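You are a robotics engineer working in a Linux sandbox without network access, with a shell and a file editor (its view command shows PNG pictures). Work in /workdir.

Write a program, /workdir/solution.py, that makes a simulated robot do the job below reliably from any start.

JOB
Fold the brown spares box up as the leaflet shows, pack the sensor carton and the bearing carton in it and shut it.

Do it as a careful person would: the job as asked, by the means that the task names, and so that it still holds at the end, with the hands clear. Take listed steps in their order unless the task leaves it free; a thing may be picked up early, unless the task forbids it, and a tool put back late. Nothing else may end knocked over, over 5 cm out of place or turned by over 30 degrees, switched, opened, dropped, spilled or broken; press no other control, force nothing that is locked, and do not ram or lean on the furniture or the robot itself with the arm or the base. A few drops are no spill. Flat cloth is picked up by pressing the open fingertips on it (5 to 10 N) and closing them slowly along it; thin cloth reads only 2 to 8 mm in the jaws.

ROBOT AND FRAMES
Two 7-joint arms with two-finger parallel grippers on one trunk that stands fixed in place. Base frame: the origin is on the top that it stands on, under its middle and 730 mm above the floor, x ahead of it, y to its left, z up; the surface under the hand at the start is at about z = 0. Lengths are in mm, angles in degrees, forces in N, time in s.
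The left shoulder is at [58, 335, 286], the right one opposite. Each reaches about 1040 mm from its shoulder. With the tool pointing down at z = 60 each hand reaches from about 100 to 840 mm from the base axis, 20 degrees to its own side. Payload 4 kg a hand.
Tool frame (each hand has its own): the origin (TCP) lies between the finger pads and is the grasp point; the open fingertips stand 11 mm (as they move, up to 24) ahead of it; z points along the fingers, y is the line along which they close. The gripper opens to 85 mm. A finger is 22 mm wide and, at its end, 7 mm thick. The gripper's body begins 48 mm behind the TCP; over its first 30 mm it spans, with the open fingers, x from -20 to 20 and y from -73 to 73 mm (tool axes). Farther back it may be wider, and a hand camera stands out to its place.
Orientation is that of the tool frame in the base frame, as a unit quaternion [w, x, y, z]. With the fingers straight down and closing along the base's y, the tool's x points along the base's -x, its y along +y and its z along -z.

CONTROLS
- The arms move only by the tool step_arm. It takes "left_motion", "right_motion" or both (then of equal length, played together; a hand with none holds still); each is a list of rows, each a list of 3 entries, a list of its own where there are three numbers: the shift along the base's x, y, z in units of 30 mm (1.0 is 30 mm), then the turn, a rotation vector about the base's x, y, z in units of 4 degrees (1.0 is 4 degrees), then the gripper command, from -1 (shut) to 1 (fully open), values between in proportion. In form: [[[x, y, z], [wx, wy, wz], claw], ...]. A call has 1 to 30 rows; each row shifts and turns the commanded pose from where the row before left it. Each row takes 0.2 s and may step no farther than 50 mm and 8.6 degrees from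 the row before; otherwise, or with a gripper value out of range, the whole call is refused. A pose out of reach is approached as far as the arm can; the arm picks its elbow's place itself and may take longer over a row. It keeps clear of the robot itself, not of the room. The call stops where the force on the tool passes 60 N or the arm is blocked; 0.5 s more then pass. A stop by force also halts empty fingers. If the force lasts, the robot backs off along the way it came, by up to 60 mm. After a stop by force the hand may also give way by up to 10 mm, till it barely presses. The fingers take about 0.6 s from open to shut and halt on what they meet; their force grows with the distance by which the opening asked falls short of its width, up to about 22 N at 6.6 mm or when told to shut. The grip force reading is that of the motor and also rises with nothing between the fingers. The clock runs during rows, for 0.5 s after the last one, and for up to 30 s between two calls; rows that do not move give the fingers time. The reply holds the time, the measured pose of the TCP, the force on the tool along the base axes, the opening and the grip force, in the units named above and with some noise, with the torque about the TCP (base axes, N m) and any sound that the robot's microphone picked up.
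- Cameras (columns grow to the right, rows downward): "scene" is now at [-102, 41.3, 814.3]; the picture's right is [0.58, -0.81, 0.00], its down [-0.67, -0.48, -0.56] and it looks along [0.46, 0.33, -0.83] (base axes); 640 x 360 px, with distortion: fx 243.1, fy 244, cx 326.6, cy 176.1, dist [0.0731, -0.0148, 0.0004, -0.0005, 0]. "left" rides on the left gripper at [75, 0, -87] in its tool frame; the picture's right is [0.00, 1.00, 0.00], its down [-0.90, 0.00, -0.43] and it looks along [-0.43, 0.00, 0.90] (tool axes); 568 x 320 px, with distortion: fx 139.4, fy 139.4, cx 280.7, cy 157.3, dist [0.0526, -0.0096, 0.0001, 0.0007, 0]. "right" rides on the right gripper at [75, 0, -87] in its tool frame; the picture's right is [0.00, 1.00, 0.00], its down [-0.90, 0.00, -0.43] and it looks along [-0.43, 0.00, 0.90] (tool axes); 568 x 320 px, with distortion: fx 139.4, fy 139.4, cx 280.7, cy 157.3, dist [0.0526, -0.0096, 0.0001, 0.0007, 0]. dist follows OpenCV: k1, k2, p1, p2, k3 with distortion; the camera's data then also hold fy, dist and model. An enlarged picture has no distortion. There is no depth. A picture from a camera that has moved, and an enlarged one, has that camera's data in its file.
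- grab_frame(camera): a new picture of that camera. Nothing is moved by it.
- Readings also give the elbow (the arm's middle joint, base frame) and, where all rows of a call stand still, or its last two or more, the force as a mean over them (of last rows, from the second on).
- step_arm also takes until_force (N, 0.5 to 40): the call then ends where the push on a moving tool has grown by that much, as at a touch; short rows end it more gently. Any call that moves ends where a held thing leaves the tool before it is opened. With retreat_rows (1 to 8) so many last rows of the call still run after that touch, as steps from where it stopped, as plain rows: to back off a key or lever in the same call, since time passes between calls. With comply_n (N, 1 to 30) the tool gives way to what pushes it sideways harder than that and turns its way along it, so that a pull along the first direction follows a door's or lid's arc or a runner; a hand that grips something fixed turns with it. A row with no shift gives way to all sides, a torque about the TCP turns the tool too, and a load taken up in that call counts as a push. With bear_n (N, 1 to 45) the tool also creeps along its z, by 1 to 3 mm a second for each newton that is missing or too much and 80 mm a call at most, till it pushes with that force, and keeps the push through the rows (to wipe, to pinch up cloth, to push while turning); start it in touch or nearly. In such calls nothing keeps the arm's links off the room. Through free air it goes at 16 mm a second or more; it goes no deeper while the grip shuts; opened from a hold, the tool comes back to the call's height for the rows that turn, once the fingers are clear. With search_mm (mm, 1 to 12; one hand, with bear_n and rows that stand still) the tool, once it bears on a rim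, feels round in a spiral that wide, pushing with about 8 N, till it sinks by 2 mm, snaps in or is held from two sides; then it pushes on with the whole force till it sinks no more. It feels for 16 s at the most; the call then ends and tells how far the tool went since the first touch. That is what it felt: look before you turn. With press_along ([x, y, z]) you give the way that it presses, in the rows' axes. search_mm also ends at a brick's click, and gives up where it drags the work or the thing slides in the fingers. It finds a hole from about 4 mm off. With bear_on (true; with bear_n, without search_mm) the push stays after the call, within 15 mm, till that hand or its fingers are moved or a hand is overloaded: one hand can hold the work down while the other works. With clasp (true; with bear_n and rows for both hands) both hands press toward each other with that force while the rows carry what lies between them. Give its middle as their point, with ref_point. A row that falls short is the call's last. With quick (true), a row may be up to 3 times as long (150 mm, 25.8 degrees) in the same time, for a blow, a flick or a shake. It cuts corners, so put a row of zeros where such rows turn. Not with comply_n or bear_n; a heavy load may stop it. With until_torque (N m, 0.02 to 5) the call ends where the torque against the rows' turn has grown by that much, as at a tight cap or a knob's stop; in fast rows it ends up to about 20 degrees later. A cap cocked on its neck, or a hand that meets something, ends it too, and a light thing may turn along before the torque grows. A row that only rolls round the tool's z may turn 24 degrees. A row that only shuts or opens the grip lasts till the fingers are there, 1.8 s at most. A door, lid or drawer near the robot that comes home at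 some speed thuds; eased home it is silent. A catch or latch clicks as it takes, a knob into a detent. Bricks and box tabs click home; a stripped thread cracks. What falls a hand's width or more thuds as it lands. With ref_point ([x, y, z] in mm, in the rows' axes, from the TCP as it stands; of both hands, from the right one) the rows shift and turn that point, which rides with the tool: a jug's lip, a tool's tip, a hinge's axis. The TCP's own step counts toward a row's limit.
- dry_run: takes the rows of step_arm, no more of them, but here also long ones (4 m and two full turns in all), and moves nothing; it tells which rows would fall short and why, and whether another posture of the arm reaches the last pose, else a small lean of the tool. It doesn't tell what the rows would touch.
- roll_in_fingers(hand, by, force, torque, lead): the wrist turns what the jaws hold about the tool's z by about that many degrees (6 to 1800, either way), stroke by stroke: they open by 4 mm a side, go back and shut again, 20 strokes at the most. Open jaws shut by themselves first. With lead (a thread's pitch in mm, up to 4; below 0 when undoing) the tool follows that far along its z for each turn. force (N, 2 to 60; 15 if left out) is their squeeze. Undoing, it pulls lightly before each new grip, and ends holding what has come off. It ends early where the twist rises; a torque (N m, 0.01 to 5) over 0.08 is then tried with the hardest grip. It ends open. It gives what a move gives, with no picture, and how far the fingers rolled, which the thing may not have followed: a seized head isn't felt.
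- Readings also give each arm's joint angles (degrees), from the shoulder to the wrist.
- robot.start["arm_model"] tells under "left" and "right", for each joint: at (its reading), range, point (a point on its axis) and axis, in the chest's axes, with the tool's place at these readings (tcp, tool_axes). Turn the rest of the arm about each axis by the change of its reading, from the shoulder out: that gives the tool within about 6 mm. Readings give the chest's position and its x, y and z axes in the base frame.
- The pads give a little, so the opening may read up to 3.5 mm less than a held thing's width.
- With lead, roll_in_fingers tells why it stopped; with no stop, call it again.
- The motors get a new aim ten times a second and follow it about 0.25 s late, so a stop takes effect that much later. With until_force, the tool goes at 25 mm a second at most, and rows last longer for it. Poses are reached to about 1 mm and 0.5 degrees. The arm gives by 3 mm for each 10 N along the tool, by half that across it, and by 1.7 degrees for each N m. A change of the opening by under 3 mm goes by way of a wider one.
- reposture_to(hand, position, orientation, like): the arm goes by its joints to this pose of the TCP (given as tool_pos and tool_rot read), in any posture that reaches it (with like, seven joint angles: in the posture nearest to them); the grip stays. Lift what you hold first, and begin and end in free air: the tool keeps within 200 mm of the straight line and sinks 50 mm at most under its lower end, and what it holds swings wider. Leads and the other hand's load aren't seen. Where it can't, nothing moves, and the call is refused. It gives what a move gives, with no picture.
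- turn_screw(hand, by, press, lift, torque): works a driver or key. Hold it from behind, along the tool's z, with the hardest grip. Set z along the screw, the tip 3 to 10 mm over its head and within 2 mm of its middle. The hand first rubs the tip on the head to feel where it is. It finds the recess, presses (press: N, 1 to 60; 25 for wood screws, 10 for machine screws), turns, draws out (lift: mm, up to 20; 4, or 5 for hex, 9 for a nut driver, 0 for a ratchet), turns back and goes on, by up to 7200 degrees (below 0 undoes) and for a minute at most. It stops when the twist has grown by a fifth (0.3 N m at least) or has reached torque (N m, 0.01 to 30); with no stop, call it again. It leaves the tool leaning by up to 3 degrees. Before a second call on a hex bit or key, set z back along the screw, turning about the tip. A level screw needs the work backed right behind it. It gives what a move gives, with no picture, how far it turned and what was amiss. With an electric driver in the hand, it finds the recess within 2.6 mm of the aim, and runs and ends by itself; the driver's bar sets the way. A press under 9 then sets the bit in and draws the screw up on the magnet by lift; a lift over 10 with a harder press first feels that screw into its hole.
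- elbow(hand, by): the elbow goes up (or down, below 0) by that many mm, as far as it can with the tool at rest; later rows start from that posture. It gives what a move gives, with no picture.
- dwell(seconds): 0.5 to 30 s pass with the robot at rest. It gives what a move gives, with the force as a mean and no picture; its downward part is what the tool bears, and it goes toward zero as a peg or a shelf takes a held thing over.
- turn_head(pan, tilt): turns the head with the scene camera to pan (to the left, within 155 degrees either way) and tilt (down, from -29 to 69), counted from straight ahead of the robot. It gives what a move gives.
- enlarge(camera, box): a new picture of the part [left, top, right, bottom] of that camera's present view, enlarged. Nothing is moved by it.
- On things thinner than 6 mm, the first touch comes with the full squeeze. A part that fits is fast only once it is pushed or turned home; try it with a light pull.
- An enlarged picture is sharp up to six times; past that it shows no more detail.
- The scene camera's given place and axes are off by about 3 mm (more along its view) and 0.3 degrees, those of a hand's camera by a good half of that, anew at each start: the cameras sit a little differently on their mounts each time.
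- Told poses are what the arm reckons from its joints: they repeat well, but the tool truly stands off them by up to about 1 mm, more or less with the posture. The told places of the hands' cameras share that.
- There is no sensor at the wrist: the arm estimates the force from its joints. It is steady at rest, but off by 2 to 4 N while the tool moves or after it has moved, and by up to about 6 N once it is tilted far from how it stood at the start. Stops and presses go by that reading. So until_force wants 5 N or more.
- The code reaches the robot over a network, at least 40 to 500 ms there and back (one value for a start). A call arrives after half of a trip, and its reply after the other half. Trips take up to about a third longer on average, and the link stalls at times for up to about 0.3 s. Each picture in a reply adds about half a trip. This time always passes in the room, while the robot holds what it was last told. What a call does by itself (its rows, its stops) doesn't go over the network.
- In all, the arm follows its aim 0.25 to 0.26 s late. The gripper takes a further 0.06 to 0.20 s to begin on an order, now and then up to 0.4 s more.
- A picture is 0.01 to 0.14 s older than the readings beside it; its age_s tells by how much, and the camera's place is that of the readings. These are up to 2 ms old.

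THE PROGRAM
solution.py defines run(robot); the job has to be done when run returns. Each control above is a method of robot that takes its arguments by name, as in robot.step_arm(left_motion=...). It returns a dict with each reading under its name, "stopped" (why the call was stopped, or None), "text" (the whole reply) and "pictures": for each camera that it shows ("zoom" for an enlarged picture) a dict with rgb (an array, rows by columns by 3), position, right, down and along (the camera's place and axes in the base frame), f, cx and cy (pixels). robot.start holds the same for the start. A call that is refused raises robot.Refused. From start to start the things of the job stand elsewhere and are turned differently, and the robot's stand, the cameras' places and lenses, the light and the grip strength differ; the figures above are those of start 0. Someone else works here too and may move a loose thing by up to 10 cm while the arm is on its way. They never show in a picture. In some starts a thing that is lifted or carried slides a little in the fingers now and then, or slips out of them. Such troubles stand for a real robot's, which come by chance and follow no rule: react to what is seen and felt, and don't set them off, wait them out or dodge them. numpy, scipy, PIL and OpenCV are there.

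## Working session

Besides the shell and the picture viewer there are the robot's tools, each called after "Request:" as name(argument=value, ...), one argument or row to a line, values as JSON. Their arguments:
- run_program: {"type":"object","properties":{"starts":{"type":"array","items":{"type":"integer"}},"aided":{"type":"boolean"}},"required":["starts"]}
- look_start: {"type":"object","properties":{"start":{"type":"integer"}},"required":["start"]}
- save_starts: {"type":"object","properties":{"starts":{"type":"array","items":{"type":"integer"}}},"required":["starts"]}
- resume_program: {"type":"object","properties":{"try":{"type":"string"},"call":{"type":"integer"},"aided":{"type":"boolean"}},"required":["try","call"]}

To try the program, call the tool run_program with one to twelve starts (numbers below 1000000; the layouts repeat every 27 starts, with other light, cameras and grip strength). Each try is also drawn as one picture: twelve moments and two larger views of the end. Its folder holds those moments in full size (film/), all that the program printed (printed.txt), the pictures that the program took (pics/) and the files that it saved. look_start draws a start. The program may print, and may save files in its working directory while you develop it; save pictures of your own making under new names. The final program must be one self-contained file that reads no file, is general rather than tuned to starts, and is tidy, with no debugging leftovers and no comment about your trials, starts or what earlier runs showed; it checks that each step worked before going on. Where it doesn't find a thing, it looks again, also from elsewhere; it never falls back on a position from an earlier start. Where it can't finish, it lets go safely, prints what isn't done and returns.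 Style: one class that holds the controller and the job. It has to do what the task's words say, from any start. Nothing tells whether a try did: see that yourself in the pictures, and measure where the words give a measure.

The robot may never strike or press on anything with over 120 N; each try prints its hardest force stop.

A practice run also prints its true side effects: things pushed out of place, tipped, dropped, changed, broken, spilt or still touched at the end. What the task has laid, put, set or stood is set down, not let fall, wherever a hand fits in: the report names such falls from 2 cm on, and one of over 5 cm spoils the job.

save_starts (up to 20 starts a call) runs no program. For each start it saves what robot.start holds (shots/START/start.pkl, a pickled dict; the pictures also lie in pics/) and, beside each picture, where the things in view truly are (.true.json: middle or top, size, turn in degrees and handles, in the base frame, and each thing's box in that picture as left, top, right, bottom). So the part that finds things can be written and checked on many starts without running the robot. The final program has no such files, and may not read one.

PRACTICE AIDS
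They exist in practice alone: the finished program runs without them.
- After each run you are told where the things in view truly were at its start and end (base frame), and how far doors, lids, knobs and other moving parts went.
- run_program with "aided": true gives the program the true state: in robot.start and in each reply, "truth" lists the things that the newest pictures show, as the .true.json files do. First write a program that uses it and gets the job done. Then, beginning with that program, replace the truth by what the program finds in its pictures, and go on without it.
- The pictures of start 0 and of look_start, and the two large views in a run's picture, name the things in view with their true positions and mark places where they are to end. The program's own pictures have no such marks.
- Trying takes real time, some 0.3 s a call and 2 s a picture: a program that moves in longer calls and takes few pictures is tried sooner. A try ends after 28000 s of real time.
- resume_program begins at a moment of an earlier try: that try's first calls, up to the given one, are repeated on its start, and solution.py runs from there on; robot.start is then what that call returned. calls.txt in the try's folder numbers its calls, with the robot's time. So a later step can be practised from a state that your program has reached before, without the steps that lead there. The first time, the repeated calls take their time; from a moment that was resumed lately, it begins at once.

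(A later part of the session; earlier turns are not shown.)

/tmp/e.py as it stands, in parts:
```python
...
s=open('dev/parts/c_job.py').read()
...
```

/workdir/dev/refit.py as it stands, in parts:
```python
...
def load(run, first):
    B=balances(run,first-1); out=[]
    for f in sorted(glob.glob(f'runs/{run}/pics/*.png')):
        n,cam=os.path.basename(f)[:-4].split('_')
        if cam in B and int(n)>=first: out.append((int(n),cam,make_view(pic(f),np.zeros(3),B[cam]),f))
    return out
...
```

```bash
cd /workdir; cat > /tmp/an.py <<'E'
import pickle,numpy as np
A=pickle.load(open('/tmp/eval_0.pkl','rb'));B=pickle.load(open('/tmp/eval_0.6.pkl','rb'))
print(len(A),len(B))
def ch(r): return int(np.argmax(r['score']))
for name,L in (('old',A),('new',B)):
    e=np.array([r['err'][ch(r)] for r in L]); s=np.array([r['share'][ch(r)] for r in L])
    print(name,'abs err p50',np.percentile(abs(e),50,0).round(2),'p95',np.percentile(abs(e),95,0).round(2),'max',abs(e).max(0).round(2),'share min,p5,p50',s.min().round(2),np.percentile(s,5).round(2),np.median(s).round(2))
    m=[(np.sort(r['score'])[-1]-np.sort(r['score'])[-2], r['run'],r['n'],r['stack'][-2:] if isinstance(r['stack'],list) else r['stack']) for r in L if len(r['score'])>1]
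    m.sort(key=lambda t:t[0]); print([(round(a),b,c) for a,b,c,d in m[:12]])
for a,b in zip(A,B):
    if ch(a)!=ch(b): print('DIFF',a['run'],a['n'],a['stack'],a['guesses'],np.round(a['score']),np.round(b['score']),np.round(a['share'],2),np.round(b['share'],2))
# margins by kind
from collections import defaultdict
D=defaultdict(list)
for a,b in zip(A,B):
    if len(a['score'])>1:
        k=str([sorted(g.items()) for g in a['guesses']])[:110]
        f=lambda r: np.sort(r['score'])[-1]-np.sort(r['score'])[-2]
        g=lambda r: r['share'][ch(r)]-max(s for i,s in enumerate(r['share']) if i!=ch(r))
        D[k].append((ch(a),f(a),f(b),g(a),g(b)))
for k,v in D.items():
    v=np.array(v); print(k,len(v),'chosen',np.bincount(v[:,0].astype(int)),'min margin',v[:,1:3].min(0).round(),'med',np.median(v[:,1:3],0).round(),'share margin min',v[:,3:].min(0).round(2))
E
python3 /tmp/an.py
```

```text
461 461
old abs err p50 [0.86 0.75 0.18] p95 [2.92 2.66 0.77] max [122.09  22.85  15.26] share min,p5,p50 0.02 0.76 0.95
[(0, '052_start75', 341), (0, '049_start44', 259), (0, '049_start50', 375), (0, '049_start50', 442), (1, '049_start49', 250), (1, '052_start61', 374), (1, '049_start50', 440), (1, '049_start44', 266), (1, '049_start48', 277), (1, '052_start61', 297), (1, '052_start76', 335), (1, '052_start70', 261)]
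new abs err p50 [0.84 0.73 0.18] p95 [2.97 2.64 0.68] max [122.09  22.85  15.26] share min,p5,p50 0.02 0.76 0.95
[(0, '049_start48', 277), (0, '049_start50', 440), (0, '052_start63', 343), (0, '049_start51', 333), (0, '049_start57', 379), (0, '049_start57', 377), (0, '049_start49', 324), (0, '049_start52', 356), (0, '052_start70', 268), (0, '052_start80', 361), (1, '052_start61', 374), (1, '049_start44', 259)]
DIFF 049_start43 255 ['run', 'run', 'raise_back_wall', 'look', 'view', 'call'] [{'back wall': 0}, {'back wall': 15}, {'back wall': 25}, {'back wall': 37}, {'back wall': 45}, {'back wall': 53}] [5118. 4996. 5145. 5178. 5184. 5282.] [5619. 5599. 5502. 5745. 5764. 5723.] [0.6  0.49 0.84 0.96 0.96 0.91] [0.45 0.47 0.64 0.89 0.94 0.94]
DIFF 049_start43 329 ['run', 'run', 'shut', 'is_shut', 'look', 'view', 'call'] [{'back wall': 88, 'lid': 92, 'flap': 90, 'left wing': 90, 'right wing': 90}, {'back wall': 87, 'lid': 80, 'flap': 60, 'left wing': 95, 'right wing': 95}, {'back wall': 84, 'lid': 70, 'flap': 60, 'left wing': 95, 'right wing': 95}, {'back wall': 75, 'lid': 62, 'flap': 60, 'left wing': 95, 'right wing': 95}, {'back wall': 62, 'lid': 55, 'flap': 60, 'left wing': 95, 'right wing': 95}, {'back wall': 52, 'lid': 45, 'flap': 60, 'left wing': 95, 'right wing': 95}, {'back wall': 50, 'lid': 25, 'flap': 60, 'left wing': 95, 'right wing': 95}, {'back wall': 45, 'lid': 0, 'flap': 60, 'left wing': 95, 'right wing': 95}] [ 2615.  2704.  2536.  2494.  1996.  1623.   278. -1146.] [2732. 2730. 2552. 2520. 2396. 2181.  795. -674.] [0.53 0.91 0.81 0.81 0.48 0.46 0.48 0.46] [1.   0.98 0.81 0.77 0.58 0.56 0.56 0.54]
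DIFF 049_start44 266 ['run', 'run', 'raise_back_wall', 'look', 'view', 'call'] [{'back wall': 0}, {'back wall': 15}, {'back wall': 25}, {'back wall': 37}, {'back wall': 45}, {'back wall': 53}] [5819. 5643. 5845. 5852. 5851. 5849.] [6207. 6207. 6334. 6351. 6355. 6345.] [0.58 0.52 0.9  0.95 0.94 0.94] [0.5  0.51 0.92 0.96 0.95 0.93]
DIFF 049_start44 365 ['run', 'run', 'shut', 'is_shut', 'look', 'view', 'call'] [{'back wall': 88, 'lid': 92, 'flap': 90, 'left wing': 90, 'right wing': 90}, {'back wall': 87, 'lid': 80, 'flap': 60, 'left wing': 95, 'right wing': 95}, {'back wall': 84, 'lid': 70, 'flap': 60, 'left wing': 95, 'right wing': 95}, {'back wall': 75, 'lid': 62, 'flap': 60, 'left wing': 95, 'right wing': 95}, {'back wall': 62, 'lid': 55, 'flap': 60, 'left wing': 95, 'right wing': 95}, {'back wall': 52, 'lid': 45, 'flap': 60, 'left wing': 95, 'right wing': 95}, {'back wall': 50, 'lid': 25, 'flap': 60, 'left wing': 95, 'right wing': 95}, {'back wall': 45, 'lid': 0, 'flap': 60, 'left wing': 95, 'right wing': 95}] [ 2418.  2776.  2579.  2313.  2015.  1642.   287. -1099.] [2806. 2805. 2610. 2489. 2437. 2219.  830. -597.] [0.59 0.99 0.76 0.49 0.49 0.47 0.51 0.47] [0.98 1.   0.78 0.49 0.55 0.5  0.52 0.49]
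DIFF 049_start47 250 ['run', 'run', 'raise_back_wall', 'look', 'view', 'call'] [{'back wall': 0}, {'back wall': 15}, {'back wall': 25}, {'back wall': 37}, {'back wall': 45}, {'back wall': 53}] [5303. 5128. 5117. 5502. 5507. 5501.] [5682. 5538. 5516. 5897. 5899. 5900.] [0.52 0.48 0.62 0.96 0.95 0.96] [0.45 0.44 0.66 0.97 0.96 0.95]
DIFF 049_start47 349 ['run', 'run', 'shut', 'is_shut', 'look', 'view', 'call'] [{'back wall': 88, 'lid': 92, 'flap': 90, 'left wing': 90, 'right wing': 90}, {'back wall': 87, 'lid': 80, 'flap': 60, 'left wing': 95, 'right wing': 95}, {'back wall': 84, 'lid': 70, 'flap': 60, 'left wing': 95, 'right wing': 95}, {'back wall': 75, 'lid': 62, 'flap': 60, 'left wing': 95, 'right wing': 95}, {'back wall': 62, 'lid': 55, 'flap': 60, 'left wing': 95, 'right wing': 95}, {'back wall': 52, 'lid': 45, 'flap': 60, 'left wing': 95, 'right wing': 95}, {'back wall': 50, 'lid': 25, 'flap': 60, 'left wing': 95, 'right wing': 95}, {'back wall': 45, 'lid': 0, 'flap': 60, 'left wing': 95, 'right wing': 95}] [ 2357.  2711.  2699.  2239.  1952.  1619.   262. -1135.] [2743. 2738. 2738. 2495. 2381. 2202.  838. -584.] [0.56 0.99 0.82 0.48 0.48 0.46 0.47 0.45] [1.   1.   1.   0.78 0.58 0.54 0.55 0.54]
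DIFF 049_start48 277 ['run', 'run', 'raise_back_wall', 'look', 'view', 'call'] [{'back wall': 0}, {'back wall': 15}, {'back wall': 25}, {'back wall': 37}, {'back wall': 45}, {'back wall': 53}] [6036. 6352. 6353. 6150. 6243. 6246.] [6248. 6565. 6565. 6339. 6435. 6413.] [0.79 0.93 0.93 0.74 0.66 0.62] [0.81 0.92 0.92 0.8  0.75 0.74]
DIFF 049_start48 284 ['run', 'run', 'raise_back_wall', 'look', 'view', 'call'] [{'back wall': 0}, {'back wall': 15}, {'back wall': 25}, {'back wall': 37}, {'back wall': 45}, {'back wall': 53}] [5336. 5276. 5429. 5439. 5445. 5520.] [5632. 5620. 5771. 5779. 5789. 5786.] [0.5  0.44 0.96 0.97 0.97 0.87] [0.49 0.48 0.95 0.98 0.98 0.95]
DIFF 049_start48 358 ['run', 'run', 'shut', 'is_shut', 'look', 'view', 'call'] [{'back wall': 88, 'lid': 92, 'flap': 90, 'left wing': 90, 'right wing': 90}, {'back wall': 87, 'lid': 80, 'flap': 60, 'left wing': 95, 'right wing': 95}, {'back wall': 84, 'lid': 70, 'flap': 60, 'left wing': 95, 'right wing': 95}, {'back wall': 75, 'lid': 62, 'flap': 60, 'left wing': 95, 'right wing': 95}, {'back wall': 62, 'lid': 55, 'flap': 60, 'left wing': 95, 'right wing': 95}, {'back wall': 52, 'lid': 45, 'flap': 60, 'left wing': 95, 'right wing': 95}, {'back wall': 50, 'lid': 25, 'flap': 60, 'left wing': 95, 'right wing': 95}, {'back wall': 45, 'lid': 0, 'flap': 60, 'left wing': 95, 'right wing': 95}] [ 2339.  2717.  2544.  2226.  1935.  1563.   187. -1245.] [2738. 2736. 2564. 2464. 2364. 2154.  760. -707.] [0.58 1.   0.83 0.46 0.47 0.44 0.45 0.44] [1.   1.   0.84 0.62 0.58 0.55 0.55 0.55]
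DIFF 049_start49 250 ['run', 'run', 'raise_back_wall', 'look', 'view', 'call'] [{'back wall': 0}, {'back wall': 15}, {'back wall': 25}, {'back wall': 37}, {'back wall': 45}, {'back wall': 53}] [5328. 5302. 5157. 5548. 5557. 5556.] [5564. 5515. 5422. 5823. 5824. 5831.] [0.55 0.46 0.64 0.92 0.92 0.95] [0.61 0.51 0.62 0.92 0.94 0.95]
DIFF 049_start49 324 ['run', 'run', 'shut', 'is_shut', 'look', 'view', 'call'] [{'back wall': 88, 'lid': 92, 'flap': 90, 'left wing': 90, 'right wing': 90}, {'back wall': 87, 'lid': 80, 'flap': 60, 'left wing': 95, 'right wing': 95}, {'back wall': 84, 'lid': 70, 'flap': 60, 'left wing': 95, 'right wing': 95}, {'back wall': 75, 'lid': 62, 'flap': 60, 'left wing': 95, 'right wing': 95}, {'back wall': 62, 'lid': 55, 'flap': 60, 'left wing': 95, 'right wing': 95}, {'back wall': 52, 'lid': 45, 'flap': 60, 'left wing': 95, 'right wing': 95}, {'back wall': 50, 'lid': 25, 'flap': 60, 'left wing': 95, 'right wing': 95}, {'back wall': 45, 'lid': 0, 'flap': 60, 'left wing': 95, 'right wing': 95}] [ 2682.  2746.  2743.  2503.  2004.  1690.   305. -1126.] [2775. 2775. 2773. 2426. 2438. 2276.  879. -586.] [0.73 0.97 0.96 0.6  0.45 0.43 0.46 0.44] [0.98 0.99 0.97 0.78 0.57 0.57 0.59 0.53]
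DIFF 049_start50 375 ['run', 'run', 'shut', 'is_shut', 'look', 'view', 'call'] [{'back wall': 88, 'lid': 92, 'flap': 90, 'left wing': 90, 'right wing': 90}, {'back wall': 87, 'lid': 80, 'flap': 60, 'left wing': 95, 'right wing': 95}, {'back wall': 84, 'lid': 70, 'flap': 60, 'left wing': 95, 'right wing': 95}, {'back wall': 75, 'lid': 62, 'flap': 60, 'left wing': 95, 'right wing': 95}, {'back wall': 62, 'lid': 55, 'flap': 60, 'left wing': 95, 'right wing': 95}, {'back wall': 52, 'lid': 45, 'flap': 60, 'left wing': 95, 'right wing': 95}, {'back wall': 50, 'lid': 25, 'flap': 60, 'left wing': 95, 'right wing': 95}, {'back wall': 45, 'lid': 0, 'flap': 60, 'left wing': 95, 'right wing': 95}] [  659.   550.   551.   923.   969.  1304.  1305. -1272.] [ 926. 1043.  903. 1198. 1243. 1589. 1492. -993.] [0.77 0.6  0.65 0.73 0.71 1.   0.86 0.68] [0.8  0.69 0.47 0.72 0.74 1.   0.7  0.58]
DIFF 049_start50 408 ['run', 'run', 'shut', 'is_shut', 'look', 'view', 'call'] [{'back wall': 88, 'lid': 92, 'flap': 90, 'left wing': 90, 'right wing': 90}, {'back wall': 87, 'lid': 80, 'flap': 60, 'left wing': 95, 'right wing': 95}, {'back wall': 84, 'lid': 70, 'flap': 60, 'left wing': 95, 'right wing': 95}, {'back wall': 75, 'lid': 62, 'flap': 60, 'left wing': 95, 'right wing': 95}, {'back wall': 62, 'lid': 55, 'flap': 60, 'left wing': 95, 'right wing': 95}, {'back wall': 52, 'lid': 45, 'flap': 60, 'left wing': 95, 'right wing': 95}, {'back wall': 50, 'lid': 25, 'flap': 60, 'left wing': 95, 'right wing': 95}, {'back wall': 45, 'lid': 0, 'flap': 60, 'left wing': 95, 'right wing': 95}] [ 1457.  1494.  1494.  1474.  1505.  1502.   167. -1489.] [ 1208.  1230.  1578.  1568.  1501.  1626.   308. -2301.] [0.97 0.9  0.89 0.85 1.   1.   0.72 0.67] [0.7  0.52 0.98 0.88 1.   1.   0.65 0.43]
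DIFF 049_start50 440 ['run', 'run', 'shut', 'is_shut', 'look', 'view', 'call'] [{'back wall': 88, 'lid': 92, 'flap': 90, 'left wing': 90, 'right wing': 90}, {'back wall': 87, 'lid': 80, 'flap': 60, 'left wing': 95, 'right wing': 95}, {'back wall': 84, 'lid': 70, 'flap': 60, 'left wing': 95, 'right wing': 95}, {'back wall': 75, 'lid': 62, 'flap': 60, 'left wing': 95, 'right wing': 95}, {'back wall': 62, 'lid': 55, 'flap': 60, 'left wing': 95, 'right wing': 95}, {'back wall': 52, 'lid': 45, 'flap': 60, 'left wing': 95, 'right wing': 95}, {'back wall': 50, 'lid': 25, 'flap': 60, 'left wing': 95, 'right wing': 95}, {'back wall': 45, 'lid': 0, 'flap': 60, 'left wing': 95, 'right wing': 95}] [2685. 2685. 2460. 2396. 2349. 2214.  965. -590.] [2701. 2701. 2478. 2418. 2362. 2234.  987. -597.] [1.   1.   0.79 0.74 0.59 0.56 0.54 0.51] [1.   1.   0.76 0.67 0.51 0.5  0.43 0.49]
DIFF 049_start51 252 ['run', 'run', 'raise_back_wall', 'look', 'view', 'call'] [{'back wall': 0}, {'back wall': 15}, {'back wall': 25}, {'back wall': 37}, {'back wall': 45}, {'back wall': 53}] [6074. 6382. 6385. 6187. 6334. 6289.] [6304. 6624. 6623. 6396. 6506. 6495.] [0.77 0.93 0.94 0.76 0.7  0.63] [0.79 0.94 0.92 0.82 0.8  0.78]
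DIFF 049_start51 259 ['run', 'run', 'raise_back_wall', 'look', 'view', 'call'] [{'back wall': 0}, {'back wall': 15}, {'back wall': 25}, {'back wall': 37}, {'back wall': 45}, {'back wall': 53}] [5459. 5319. 5539. 5546. 5552. 5632.] [5714. 5526. 5903. 5925. 5926. 5925.] [0.56 0.54 0.93 0.96 0.95 0.92] [0.63 0.64 0.9  0.98 0.96 0.96]
DIFF 049_start51 333 ['run', 'run', 'shut', 'is_shut', 'look', 'view', 'call'] [{'back wall': 88, 'lid': 92, 'flap': 90, 'left wing': 90, 'right wing': 90}, {'back wall': 87, 'lid': 80, 'flap': 60, 'left wing': 95, 'right wing': 95}, {'back wall': 84, 'lid': 70, 'flap': 60, 'left wing': 95, 'right wing': 95}, {'back wall': 75, 'lid': 62, 'flap': 60, 'left wing': 95, 'right wing': 95}, {'back wall': 62, 'lid': 55, 'flap': 60, 'left wing': 95, 'right wing': 95}, {'back wall': 52, 'lid': 45, 'flap': 60, 'left wing': 95, 'right wing': 95}, {'back wall': 50, 'lid': 25, 'flap': 60, 'left wing': 95, 'right wing': 95}, {'back wall': 45, 'lid': 0, 'flap': 60, 'left wing': 95, 'right wing': 95}] [ 2443.  2812.  2627.  2319.  2028.  1722.   270. -1230.] [2840. 2840. 2659. 2566. 2479. 2330.  863. -676.] [0.58 0.98 0.8  0.43 0.46 0.44 0.47 0.45] [0.98 0.99 0.78 0.57 0.52 0.48 0.52 0.48]
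DIFF 049_start53 336 ['run', 'run', 'shut', 'is_shut', 'look', 'view', 'call'] [{'back wall': 88, 'lid': 92, 'flap': 90, 'left wing': 90, 'right wing': 90}, {'back wall': 87, 'lid': 80, 'flap': 60, 'left wing': 95, 'right wing': 95}, {'back wall': 84, 'lid': 70, 'flap': 60, 'left wing': 95, 'right wing': 95}, {'back wall': 75, 'lid': 62, 'flap': 60, 'left wing': 95, 'right wing': 95}, {'back wall': 62, 'lid': 55, 'flap': 60, 'left wing': 95, 'right wing': 95}, {'back wall': 52, 'lid': 45, 'flap': 60, 'left wing': 95, 'right wing': 95}, {'back wall': 50, 'lid': 25, 'flap': 60, 'left wing': 95, 'right wing': 95}, {'back wall': 45, 'lid': 0, 'flap': 60, 'left wing': 95, 'right wing': 95}] [ 2421.  2765.  2577.  2299.  2026.  1701.   366. -1038.] [2779. 2778. 2775. 2512. 2424. 2252.  882. -542.] [0.57 0.94 0.78 0.46 0.46 0.43 0.46 0.43] [0.95 0.99 0.91 0.59 0.55 0.52 0.53 0.52]
DIFF 052_start61 374 ['run', 'run', 'shut', 'is_shut', 'look', 'view', 'call'] [{'back wall': 88, 'lid': 92, 'flap': 90, 'left wing': 90, 'right wing': 90}, {'back wall': 87, 'lid': 80, 'flap': 60, 'left wing': 95, 'right wing': 95}, {'back wall': 84, 'lid': 70, 'flap': 60, 'left wing': 95, 'right wing': 95}, {'back wall': 75, 'lid': 62, 'flap': 60, 'left wing': 95, 'right wing': 95}, {'back wall': 62, 'lid': 55, 'flap': 60, 'left wing': 95, 'right wing': 95}, {'back wall': 52, 'lid': 45, 'flap': 60, 'left wing': 95, 'right wing': 95}, {'back wall': 50, 'lid': 25, 'flap': 60, 'left wing': 95, 'right wing': 95}, {'back wall': 45, 'lid': 0, 'flap': 60, 'left wing': 95, 'right wing': 95}] [2917. 2917. 2917. 2696. 2558. 2363.  882. -649.] [2898. 2897. 2894. 2673. 2536. 2335.  862. -666.] [0.97 0.99 1.   0.8  0.56 0.52 0.55 0.52] [0.97 1.   0.9  0.8  0.55 0.52 0.54 0.53]
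DIFF 052_start63 251 ['run', 'run', 'raise_back_wall', 'look', 'view', 'call'] [{'back wall': 0}, {'back wall': 15}, {'back wall': 25}, {'back wall': 37}, {'back wall': 45}, {'back wall': 53}] [5860. 6221. 6216. 6040. 6106. 6099.] [6148. 6501. 6505. 6322. 6395. 6409.] [0.69 0.95 0.95 0.73 0.65 0.61] [0.66 0.96 0.95 0.76 0.66 0.59]
DIFF 052_start63 258 ['run', 'run', 'raise_back_wall', 'look', 'view', 'call'] [{'back wall': 0}, {'back wall': 15}, {'back wall': 25}, {'back wall': 37}, {'back wall': 45}, {'back wall': 53}] [5318. 5251. 5403. 5416. 5426. 5498.] [5765. 5737. 5897. 5907. 5915. 5866.] [0.58 0.45 0.85 0.93 0.92 0.8 ] [0.42 0.47 0.89 0.93 0.93 0.93]
DIFF 052_start70 268 ['run', 'run', 'raise_back_wall', 'look', 'view', 'call'] [{'back wall': 0}, {'back wall': 15}, {'back wall': 25}, {'back wall': 37}, {'back wall': 45}, {'back wall': 53}] [5143. 5046. 5176. 5191. 5198. 5313.] [5649. 5652. 5465. 5781. 5785. 5784.] [0.49 0.54 0.88 0.97 0.95 0.88] [0.58 0.57 0.66 0.95 0.93 0.92]
DIFF 052_start75 341 ['run', 'run', 'shut', 'is_shut', 'look', 'view', 'call'] [{'back wall': 88, 'lid': 92, 'flap': 90, 'left wing': 90, 'right wing': 90}, {'back wall': 87, 'lid': 80, 'flap': 60, 'left wing': 95, 'right wing': 95}, {'back wall': 84, 'lid': 70, 'flap': 60, 'left wing': 95, 'right wing': 95}, {'back wall': 75, 'lid': 62, 'flap': 60, 'left wing': 95, 'right wing': 95}, {'back wall': 62, 'lid': 55, 'flap': 60, 'left wing': 95, 'right wing': 95}, {'back wall': 52, 'lid': 45, 'flap': 60, 'left wing': 95, 'right wing': 95}, {'back wall': 50, 'lid': 25, 'flap': 60, 'left wing': 95, 'right wing': 95}, {'back wall': 45, 'lid': 0, 'flap': 60, 'left wing': 95, 'right wing': 95}] [2832. 2831. 2646. 2830. 2477. 2273.  866. -632.] [2832. 2833. 2647. 2831. 2479. 2272.  866. -631.] [1.   1.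   0.82 1.   0.57 0.54 0.58 0.54] [1.   0.99 0.82 1.   0.55 0.52 0.54 0.51]
DIFF 052_start77 383 ['run', 'run', 'shut', 'is_shut', 'look', 'view', 'call'] [{'back wall': 88, 'lid': 92, 'flap': 90, 'left wing': 90, 'right wing': 90}, {'back wall': 87, 'lid': 80, 'flap': 60, 'left wing': 95, 'right wing': 95}, {'back wall': 84, 'lid': 70, 'flap': 60, 'left wing': 95, 'right wing': 95}, {'back wall': 75, 'lid': 62, 'flap': 60, 'left wing': 95, 'right wing': 95}, {'back wall': 62, 'lid': 55, 'flap': 60, 'left wing': 95, 'right wing': 95}, {'back wall': 52, 'lid': 45, 'flap': 60, 'left wing': 95, 'right wing': 95}, {'back wall': 50, 'lid': 25, 'flap': 60, 'left wing': 95, 'right wing': 95}, {'back wall': 45, 'lid': 0, 'flap': 60, 'left wing': 95, 'right wing': 95}] [ 2755.  2782.  2600.  2768.  2017.  1626.   229. -1223.] [2802. 2802. 2617. 2801. 2447. 2221.  799. -702.] [0.72 0.93 0.82 0.81 0.49 0.47 0.49 0.46] [0.97 0.97 0.8  0.97 0.56 0.51 0.54 0.51]
DIFF 052_start80 361 ['run', 'run', 'shut', 'is_shut', 'look', 'view', 'call'] [{'back wall': 88, 'lid': 92, 'flap': 90, 'left wing': 90, 'right wing': 90}, {'back wall': 87, 'lid': 80, 'flap': 60, 'left wing': 95, 'right wing': 95}, {'back wall': 84, 'lid': 70, 'flap': 60, 'left wing': 95, 'right wing': 95}, {'back wall': 75, 'lid': 62, 'flap': 60, 'left wing': 95, 'right wing': 95}, {'back wall': 62, 'lid': 55, 'flap': 60, 'left wing': 95, 'right wing': 95}, {'back wall': 52, 'lid': 45, 'flap': 60, 'left wing': 95, 'right wing': 95}, {'back wall': 50, 'lid': 25, 'flap': 60, 'left wing': 95, 'right wing': 95}, {'back wall': 45, 'lid': 0, 'flap': 60, 'left wing': 95, 'right wing': 95}] [ 2418.  2790.  2788.  2318.  2011.  1651.   254. -1187.] [2811. 2810. 2801. 2522. 2438. 2229.  802. -679.] [0.57 1.   0.97 0.47 0.48 0.46 0.48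 0.46] [1.   1.   0.9  0.56 0.56 0.54 0.55 0.53]
[[('left side', 0)], [('left side', 30)], [('left back ear', -43), ('left front ear', -43), ('left side', 94)] 19 chosen [ 0  0 19] min margin [659. 657.] med [748. 763.] share margin min [0.26 0.25]
[[('right side', 0)], [('right side', 30)], [('right back ear', -43), ('right front ear', -43), ('right side', 19 chosen [ 0  0 19] min margin [1758. 1756.] med [1848. 1841.] share margin min [0.34 0.33]
[[('right front ear', -43)], [('right front ear', 84)]] 19 chosen [ 0 19] min margin [231. 234.] med [256. 262.] share margin min [0.12 0.12]
[[('left front ear', -43)], [('left front ear', 84)]] 19 chosen [ 0 19] min margin [114. 113.] med [161. 163.] share margin min [0.03 0.06]
[[('front wall', 0), ('inner wall', 0), ('wall top', 0)], [('front wall', 45), ('inner wall', 45), ('wall top' 30 chosen [ 0 12 18] min margin [59. 65.] med [317. 315.] share margin min [-0.08 -0.03]
[[('right back ear', -43)], [('right back ear', 84)]] 17 chosen [ 0 17] min margin [96. 96.] med [106. 106.] share margin min [0.13 0.13]
[[('left back ear', -43)], [('left back ear', 84)]] 17 chosen [ 0 17] min margin [76. 73.] med [105. 105.] share margin min [0.09 0.09]
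[[('left wing', 0)], [('left wing', 30)], [('left wing', 101)]] 17 chosen [ 0  0 17] min margin [286. 289.] med [307. 307.] share margin min [0.14 0.14]
[[('right wing', 0)], [('right wing', 30)], [('right wing', 101)]] 17 chosen [ 0  0 17] min margin [787. 786.] med [807. 809.] share margin min [0.19 0.21]
[[('flap', 0)], [('flap', 30)], [('flap', 61)]] 18 chosen [ 0  1 17] min margin [4. 2.] med [23. 23.] share margin min [-0.04 -0.06]
[[('back wall', 0)], [('back wall', 15)], [('back wall', 25)], [('back wall', 37)], [('back wall', 45)], [('ba 34 chosen [ 0 12  5  1  3 13] min margin [0. 0.] med [4. 3.] share margin min [-0.13 -0.05]
[[('back wall', 88), ('flap', 90), ('left wing', 90), ('lid', 92), ('right wing', 90)], [('back wall', 87), (' 38 chosen [19 15  0  0  1  2  1] min margin [0. 0.] med [79.  5.] share margin min [-0.14 -0.03]
```

```bash
cd /workdir; cat > /tmp/an2.py <<'E'
import pickle,numpy as np
A=pickle.load(open('/tmp/eval_0.pkl','rb'));B=pickle.load(open('/tmp/eval_0.6.pkl','rb'))
def ch(r): return int(np.argmax(r['score']))
print('large errors')
for a,b in zip(A,B):
    ea,eb=a['err'][ch(a)],b['err'][ch(b)]
    if max(abs(ea[:2]).max(),abs(eb[:2]).max())>3.6 or min(a['share'][ch(a)],b['share'][ch(b)])<0.66: print(a['run'],a['n'],a['stack'][2:-2],ea.round(1),eb.round(1),round(a['share'][ch(a)],2),round(b['share'][ch(b)],2))
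print('verdicts')
for a,b in zip(A,B):
    if 'is_shut' in a['stack'] and 'look' not in a['stack']:
        f=lambda r: (round(r['angles'][ch(r)]['back wall']+r['angles'][ch(r)]['lid']),round(r['share'][ch(r)],2))
        print(a['run'],a['n'],f(a),f(b),round(a['true'].get('back wall',0)+a['true'].get('lid',0)) if a['true'] else None)
print('back wall')
for a,b in zip(A,B):
    if 'raise_back_wall' in a['stack'] and len(a['guesses'])>1:
        f=lambda r: (r['guesses'][ch(r)]['back wall'],round(r['angles'][ch(r)]['back wall']),round(r['share'][ch(r)],2),round(r['score'][ch(r)]-r['score'][0]))
        print(a['run'],a['n'],f(a),f(b),round(a['true'].get('back wall',0)) if a['true'] else None)
E
python3 /tmp/an2.py; sed -n 1,199p dev/parts/a_geometry.py
```

```text
large errors
049_start43 329 ['shut', 'is_shut', 'look'] [-0.3  3.6  0.4] [-0.2  2.   0.4] 0.91 1.0
049_start49 156 ['fold_back_ears', 'hold', 'look'] [-3.9 -1.3 -0.3] [-3.9 -1.3 -0.3] 0.97 0.97
049_start49 276 ['pack', 'look'] [-4.  -0.7 -0.7] [-4.  -0.6 -0.7] 0.89 0.89
049_start49 326 ['shut', 'is_shut'] [-4.7 -0.3  0.1] [-4.7 -0.3  0.1] 1.0 1.0
049_start57 162 ['fold_front', 'look'] [-1.5  3.6 -0.4] [-1.5  3.7 -0.4] 0.89 0.9
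049_start57 379 ['shut', 'is_shut'] [-1.   3.8 -0.2] [-1.   3.8 -0.2] 0.99 0.97
052_start71 170 ['fold_front', 'look'] [-69.3  -8.1 -15.3] [-69.3  -8.1 -15.3] 0.05 0.05
052_start71 172 ['fold_front', 'look'] [-116.3   22.8    3.1] [-116.3   22.8    3.1] 0.24 0.25
052_start71 174 ['fold_front', 'look'] [-122.1  -15.9   -9.4] [-122.1  -15.9   -9.4] 0.02 0.02
052_start77 385 ['shut', 'is_shut'] [-3.9  0.9  0. ] [-3.9  0.9  0. ] 1.0 1.0
verdicts
049_start43 331 (179, np.float64(0.99)) (179, np.float64(0.99)) 180
049_start44 367 (180, np.float64(0.99)) (180, np.float64(0.98)) 181
049_start47 351 (178, np.float64(1.0)) (178, np.float64(1.0)) 181
049_start48 360 (179, np.float64(1.0)) (179, np.float64(1.0)) 181
049_start49 326 (180, np.float64(1.0)) (180, np.float64(1.0)) 181
049_start50 377 (94, np.float64(0.9)) (94, np.float64(0.92)) 93
049_start50 410 (96, np.float64(0.88)) (96, np.float64(0.9)) 96
049_start50 442 (179, np.float64(1.0)) (179, np.float64(1.0)) 179
049_start51 335 (179, np.float64(0.99)) (179, np.float64(0.99)) 181
049_start52 358 (179, np.float64(1.0)) (179, np.float64(1.0)) 181
049_start53 338 (179, np.float64(0.99)) (179, np.float64(0.99)) 180
049_start57 379 (179, np.float64(0.99)) (179, np.float64(0.97)) 182
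052_start61 376 (179, np.float64(1.0)) (179, np.float64(1.0)) 181
052_start63 345 (179, np.float64(0.99)) (179, np.float64(0.99)) 181
052_start70 344 (179, np.float64(1.0)) (179, np.float64(1.0)) 181
052_start75 343 (179, np.float64(1.0)) (179, np.float64(1.0)) 180
052_start76 335 (180, np.float64(1.0)) (180, np.float64(1.0)) 180
052_start77 385 (179, np.float64(1.0)) (179, np.float64(1.0)) 181
052_start80 363 (179, np.float64(1.0)) (179, np.float64(1.0)) 180
back wall
049_start43 248 (25, 16, np.float64(0.92), 382) (25, 16, np.float64(0.94), 383) 16
049_start43 255 (53, 54, np.float64(0.91), 164) (45, 47, np.float64(0.94), 145) 45
049_start44 259 (15, 15, np.float64(0.96), 381) (15, 15, np.float64(0.95), 379) 17
049_start44 266 (37, 48, np.float64(0.95), 33) (45, 48, np.float64(0.95), 148) 43
049_start47 243 (15, 14, np.float64(0.94), 321) (15, 14, np.float64(0.94), 323) 16
049_start47 250 (45, 51, np.float64(0.95), 205) (53, 51, np.float64(0.95), 218) 45
049_start48 277 (25, 15, np.float64(0.93), 317) (15, 14, np.float64(0.92), 317) 16
049_start48 284 (53, 54, np.float64(0.87), 184) (45, 47, np.float64(0.98), 156) 45
049_start49 243 (15, 16, np.float64(0.95), 360) (15, 16, np.float64(0.95), 360) 18
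049_start49 250 (45, 51, np.float64(0.92), 229) (53, 51, np.float64(0.95), 267) 46
049_start50 292 (25, 15, np.float64(0.95), 365) (25, 15, np.float64(0.94), 370) 17
049_start50 299 (53, 54, np.float64(0.84), 82) (53, 49, np.float64(0.92), 134) 45
049_start51 252 (25, 15, np.float64(0.94), 311) (15, 14, np.float64(0.94), 320) 16
049_start51 259 (53, 52, np.float64(0.92), 173) (45, 48, np.float64(0.96), 212) 45
049_start52 262 (15, 16, np.float64(0.93), 394) (15, 16, np.float64(0.93), 393) 17
049_start52 269 (53, 53, np.float64(0.82), 112) (53, 48, np.float64(0.87), 153) 45
049_start53 255 (15, 14, np.float64(0.86), 341) (15, 14, np.float64(0.87), 336) 16
049_start53 262 (53, 55, np.float64(0.85), 193) (53, 50, np.float64(0.94), 144) 45
049_start57 280 (15, 15, np.float64(0.94), 343) (15, 15, np.float64(0.94), 337) 17
049_start57 287 (53, 54, np.float64(0.86), 202) (53, 49, np.float64(0.92), 244) 45
052_start61 290 (15, 14, np.float64(0.92), 344) (15, 14, np.float64(0.91), 341) 16
052_start61 297 (53, 52, np.float64(0.94), 198) (53, 52, np.float64(0.91), 148) 45
052_start63 251 (15, 15, np.float64(0.95), 361) (25, 16, np.float64(0.95), 356) 16
052_start63 258 (53, 53, np.float64(0.8), 179) (45, 47, np.float64(0.93), 149) 45
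052_start70 261 (25, 15, np.float64(0.92), 340) (25, 16, np.float64(0.92), 343) 16
052_start70 268 (53, 53, np.float64(0.88), 170) (45, 48, np.float64(0.93), 135) 45
052_start75 260 (15, 14, np.float64(0.94), 345) (15, 14, np.float64(0.95), 337) 16
052_start75 267 (53, 54, np.float64(0.87), 194) (53, 49, np.float64(0.95), 147) 45
052_start76 252 (15, 17, np.float64(0.92), 376) (15, 17, np.float64(0.92), 379) 18
052_start76 259 (53, 53, np.float64(0.88), 264) (53, 48, np.float64(0.88), 148) 45
052_start77 282 (15, 15, np.float64(0.91), 346) (15, 14, np.float64(0.93), 333) 16
052_start77 289 (53, 54, np.float64(0.86), 200) (53, 49, np.float64(0.94), 253) 45
052_start80 280 (15, 14, np.float64(0.95), 340) (15, 14, np.float64(0.93), 343) 16
052_start80 287 (45, 51, np.float64(0.96), 89) (45, 50, np.float64(0.95), 221) 45
"""Folds the flat spares box, packs the two cartons in it and shuts the lid.

Box frame: the origin is the middle of the base, U runs across the box and V
from its front towards the lid. The box is worked on with its front pointing
away from the robot, so that +U is the left hand's side. Lengths are in mm,
angles in degrees, forces in N. A hinge angle is 0 where the card lies flat.
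"""
import re
from contextlib import suppress
from types import SimpleNamespace

import cv2
import numpy as np
from scipy.optimize import least_squares
from scipy.spatial.transform import Rotation

U, V, UP = np.eye(3)
HANDS = ('left', 'right')
OTHER = {'left': 'right', 'right': 'left'}
SIGN = {'left': 1, 'right': -1}

# The robot.
SHOULDER = {'left': np.array([60., 330., 285.]), 'right': np.array([60., -330., 285.])}
WRIST_TO_TIP = 334
WRIST_NEAREST, WRIST_FARTHEST = 252, 720    # from the arm's own column and shoulder
COLUMN_CLEARANCE = 135                      # of the right wrist from the left column
CLEAR_OF_MAST = 45                          # least x of the right wrist
FREE_SPOT = np.array([440., 450., 260.])    # where the left arm has room to change its posture
USUAL_POSTURE = [-18, 25, 0, 80, 0, 75, 18]  # its joint angles there
CAMERA = (75, 0, -87)                       # in the tool frame
OPEN = 85
FINGER_HALF_WIDTH = 11
BENCH = (120, 440, 50, 470)                 # x and y limits of what both hands reach
DRAG_GAIN = (1.12, 1.12, 1.8)               # the fingers' x, y and turn for each unit of the blank's
MAP, MAP_STEP = (80, 640, -100, 800), 4     # limits and grain of the map of the table

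# The cartons: length, width, height, rim colour and place along V in the box.
CARTONS = {'sensor carton': (72, 44, 19, 'blue', -23),
           'bearing carton': (50, 40, 20, 'yellow', 28)}

# The blank. Panel: parent, point on the hinge, way to the free edge, corners.
CARD = 3.0
WALL_TOP = 50.5
PANELS = {
    'base': (None, (0, 0), V, [(-86.3, -66.5), (86.3, -66.5), (86.3, 66.5), (-86.3, 66.5)]),
    'front wall': ('base', (0, -66.5), -V, [(-87, -66.5), (87, -66.5), (87, -114.5), (-87, -114.5)]),
    'wall top': ('front wall', (0, -114.5), -V, [(-82.5, -114.5), (82.5, -114.5), (82.5, -121), (-82.5, -121)]),
    'inner wall': ('wall top', (0, -121), -V, [(-82.5, -121), (82.5, -121), (82, -165.5), (-82, -165.5)]),
    'back wall': ('base', (0, 66.5), V, [(-87, 66.5), (87, 66.5), (87, 113.5), (-87, 113.5)]),
    'lid': ('back wall', (0, 113.5), V, [(-82.5, 113.5), (82.5, 113.5), (82.5, 237.5), (-82.5, 237.5)]),
    'flap': ('lid', (0, 238), V, [(-77.5, 237.5), (77.5, 237.5), (65.5, 276), (-65.5, 276)]),
}
FRONT_ROLLED = {'front wall': 89.5, 'wall top': 86, 'inner wall': 94}
FRONT_SPRUNG = {'front wall': 45, 'wall top': 55, 'inner wall': 45}
FRONT_EAR = np.array([(89.5, -63), (131.5, -63), (131.5, -103), (122, -123), (89.5, -123)])
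BACK_EAR = np.array([(89.5, 63), (131.5, 63), (131.5, 98), (122, 117.5), (89.5, 117.5)])
TAB = np.array([(32, -165.5), (65, -165.5), (65, -168.5), (32, -168.5)])
WING = np.array([(82, 119.5), (90, 122), (99, 128), (110, 142), (121, 163), (121, 215), (82, 231)])
for _hand, _k in SIGN.items():
    PANELS[f'{_hand} side'] = ('base', (86.3 * _k, 0), U * _k,
                               np.array([(86.3, -63), (133.5, -63), (133.5, 63), (86.3, 63)]) * (_k, 1))
    PANELS[f'{_hand} front ear'] = (f'{_hand} side', (0, -63), -V, FRONT_EAR * (_k, 1))
    PANELS[f'{_hand} back ear'] = (f'{_hand} side', (0, 63), V, BACK_EAR * (_k, 1))
    PANELS[f'{_hand} tab'] = ('inner wall', (0, -165.5), -V, TAB * (_k, 1))
    PANELS[f'{_hand} wing'] = ('lid', (82 * _k, 0), U * _k, WING * (_k, 1))

# The way of the fingertip that rolls the front wall: V, height, the hand's lean and its opening.
FRONT_ROLL = [(-152, 5, 33, 50), (-140, 22, 33, 50), (-117, 45, 36, 50), (-92, 64, 42, 50), (-68, 74, 48, 50),
              (-47, 73, 54, 46), (-35, 60, 43, 46), (-32, 44, 25, 40), (-34.5, 34, 17, 36), (-39.5, 27, 12, 30),
              (-45, 22, 7, 24), (-39, 12, 0, 29), (-43, 11, 0, 25), (-55, 11, 0, 10)]


# ------------------------------------------------------------------ geometry

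def sin(angle):
    return np.sin(np.radians(angle))


def cos(angle):
    return np.cos(np.radians(angle))


def wrap(angle):
    return (angle + 180) % 360 - 180


def azimuth(vector):
    return np.degrees(np.arctan2(vector[1], vector[0]))


def turn(axis, angle):
    """The rotation about a unit axis."""
    return Rotation.from_rotvec(np.multiply(axis, angle), degrees=True).as_matrix()


def place(pose, points):
    """Points of a thing at (x, y, yaw) in the base frame. Several poses give a table of points."""
    x, y, yaw = np.asarray(pose, float).T[..., None] if np.ndim(pose) > 1 else pose
    u, v, z = np.asarray(points, float).T
    across = x + u * cos(yaw) - v * sin(yaw)
    return np.stack([across, y + u * sin(yaw) + v * cos(yaw), z + 0 * across], -1)


def unplace(pose, points):
    return (points - np.array([pose[0], pose[1], 0])) @ turn(UP, pose[2])


def attitude(camera, lean=(0, 0)):
    """A downward tool with its camera at that azimuth and its wrist leaning that way."""
    return turn(np.cross(UP, [lean[0], lean[1], 0]), 1) @ turn(UP, camera) @ np.diag([1., -1., -1.])


def camera_and_lean(axes):
    """The inverse of attitude()."""
    back = -axes[:, 2]
    level = np.hypot(back[0], back[1])
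    lean = back[:2] / max(level, 1e-9) * np.degrees(np.arctan2(level, back[2]))
    return azimuth(turn(np.cross(UP, [*lean, 0]), -1) @ axes[:, 0]), lean


def finger_length(opening):
    """How far the fingertips stand ahead of the TCP."""
    return np.sqrt(57.5 ** 2 - (opening / 2 - 5.5) ** 2) - 33.3


SHUT_TIPS = [0, 0, finger_length(0)]
OPEN_TIPS = [-FINGER_HALF_WIDTH, 0, finger_length(OPEN)]    # their edge that is away from the camera


def touching(point, axes, contact=None, opening=None):
    """The goal (TCP, axes, opening) that brings a contact point of the tool, by default its tip, to a point."""
    contact = [0, 0, finger_length(opening or 0)] if contact is None else contact
    return np.asarray(point, float) - axes @ contact, axes, opening


def reachable_lean(hand, tip, lean=(0, 0)):
    """That lean, changed as far as it takes to keep the wrist within the arm's range."""
    wrist = tip[:2] + WRIST_TO_TIP * np.radians(lean) - SHOULDER[hand][:2]
    radius = np.linalg.norm(wrist)
    missing = np.clip(radius, WRIST_NEAREST + 8, WRIST_FARTHEST - 20) - radius
    return lean + np.degrees(missing / WRIST_TO_TIP) * wrist / radius


def pressing_on(hand, point):
    """The goal at which the shut fingers press on a point of a thing hard enough to slide it."""
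    axes = attitude(0, reachable_lean(hand, point, [0, 12 * SIGN[hand]]))
    corner = FINGER_HALF_WIDTH * abs(axes[2, 0]) + 6 * abs(axes[2, 1])
    return touching(point + UP * (corner - 5), axes, opening=0)


def toe(axes, facing):
    """The lowest corner of that broad face of the shut fingers which looks against facing."""
    return [-FINGER_HALF_WIDTH * np.sign(axes[:, 0] @ facing),
            -6 * np.clip(20 * axes[2, 1], -1, 1), finger_length(0)]


def on_lid(u, wall, lid, along, off=CARD / 2):
    """A point on the outside of the lid, that far along it from its hinge."""
    slope = wall + lid
    return np.array([u, 66.5 + 47 * cos(wall) + along * cos(slope) + off * sin(slope),
                     CARD / 2 + 47 * sin(wall) + along * sin(slope) - off * cos(slope)])


def slabs(angles):
    """The corners of every panel in the box frame, as [face, corner, xyz]."""
    frames, result = {None: (np.eye(3), np.zeros(3))}, []
    for name, (parent, hinge, outward, corners) in PANELS.items():
        axes, origin = frames[parent]
        hinge = np.array([*hinge, CARD / 2])
        bend = turn(np.cross(outward, UP), angles.get(name, 0))
        axes, origin = frames[name] = axes @ bend, origin + axes @ (hinge - bend @ hinge)
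        result.append(np.array([[(u, v, z) for u, v in corners] for z in (0, CARD)]) @ axes.T + origin)
    return result


def footprint(angles, margin):
    """Points on the table that ring the box at a margin."""
    plan = np.zeros((800, 800), np.uint8)
    for slab in slabs(angles):
        cv2.fillConvexPoly(plan, cv2.convexHull((slab.reshape(-1, 3)[:, :2] + 400).astype(np.int32)), 1)
    near = cv2.distanceTransform(1 - plan, cv2.DIST_L2, 3) <= margin
    ring = cv2.findContours(near.astype(np.uint8), cv2.RETR_EXTERNAL, cv2.CHAIN_APPROX_NONE)[0][0]
    return np.pad(ring[::14, 0] - 400., ((0, 0), (0, 1)))


def table_grid(x0, x1, y0, y1, step):
    """Points on the table, as [x, y, xyz]."""
    x, y = np.meshgrid(np.arange(x0, x1 + step / 2, step), np.arange(y0, y1 + step / 2, step), indexing='ij')
    return np.stack([x, y, np.zeros_like(x)], -1).astype(float)


def map_cells(points):
    """The column and row of points in the map of the table."""
    return (points[..., 1::-1] - [MAP[2], MAP[0]]) / MAP_STEP


def carton_corners(name, pose):
    length, width, *_ = CARTONS[name]
    return place(pose, np.array([(1, 1, 0), (1, -1, 0), (-1, -1, 0), (-1, 1, 0)]) * (length / 2, width / 2, 0))
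```

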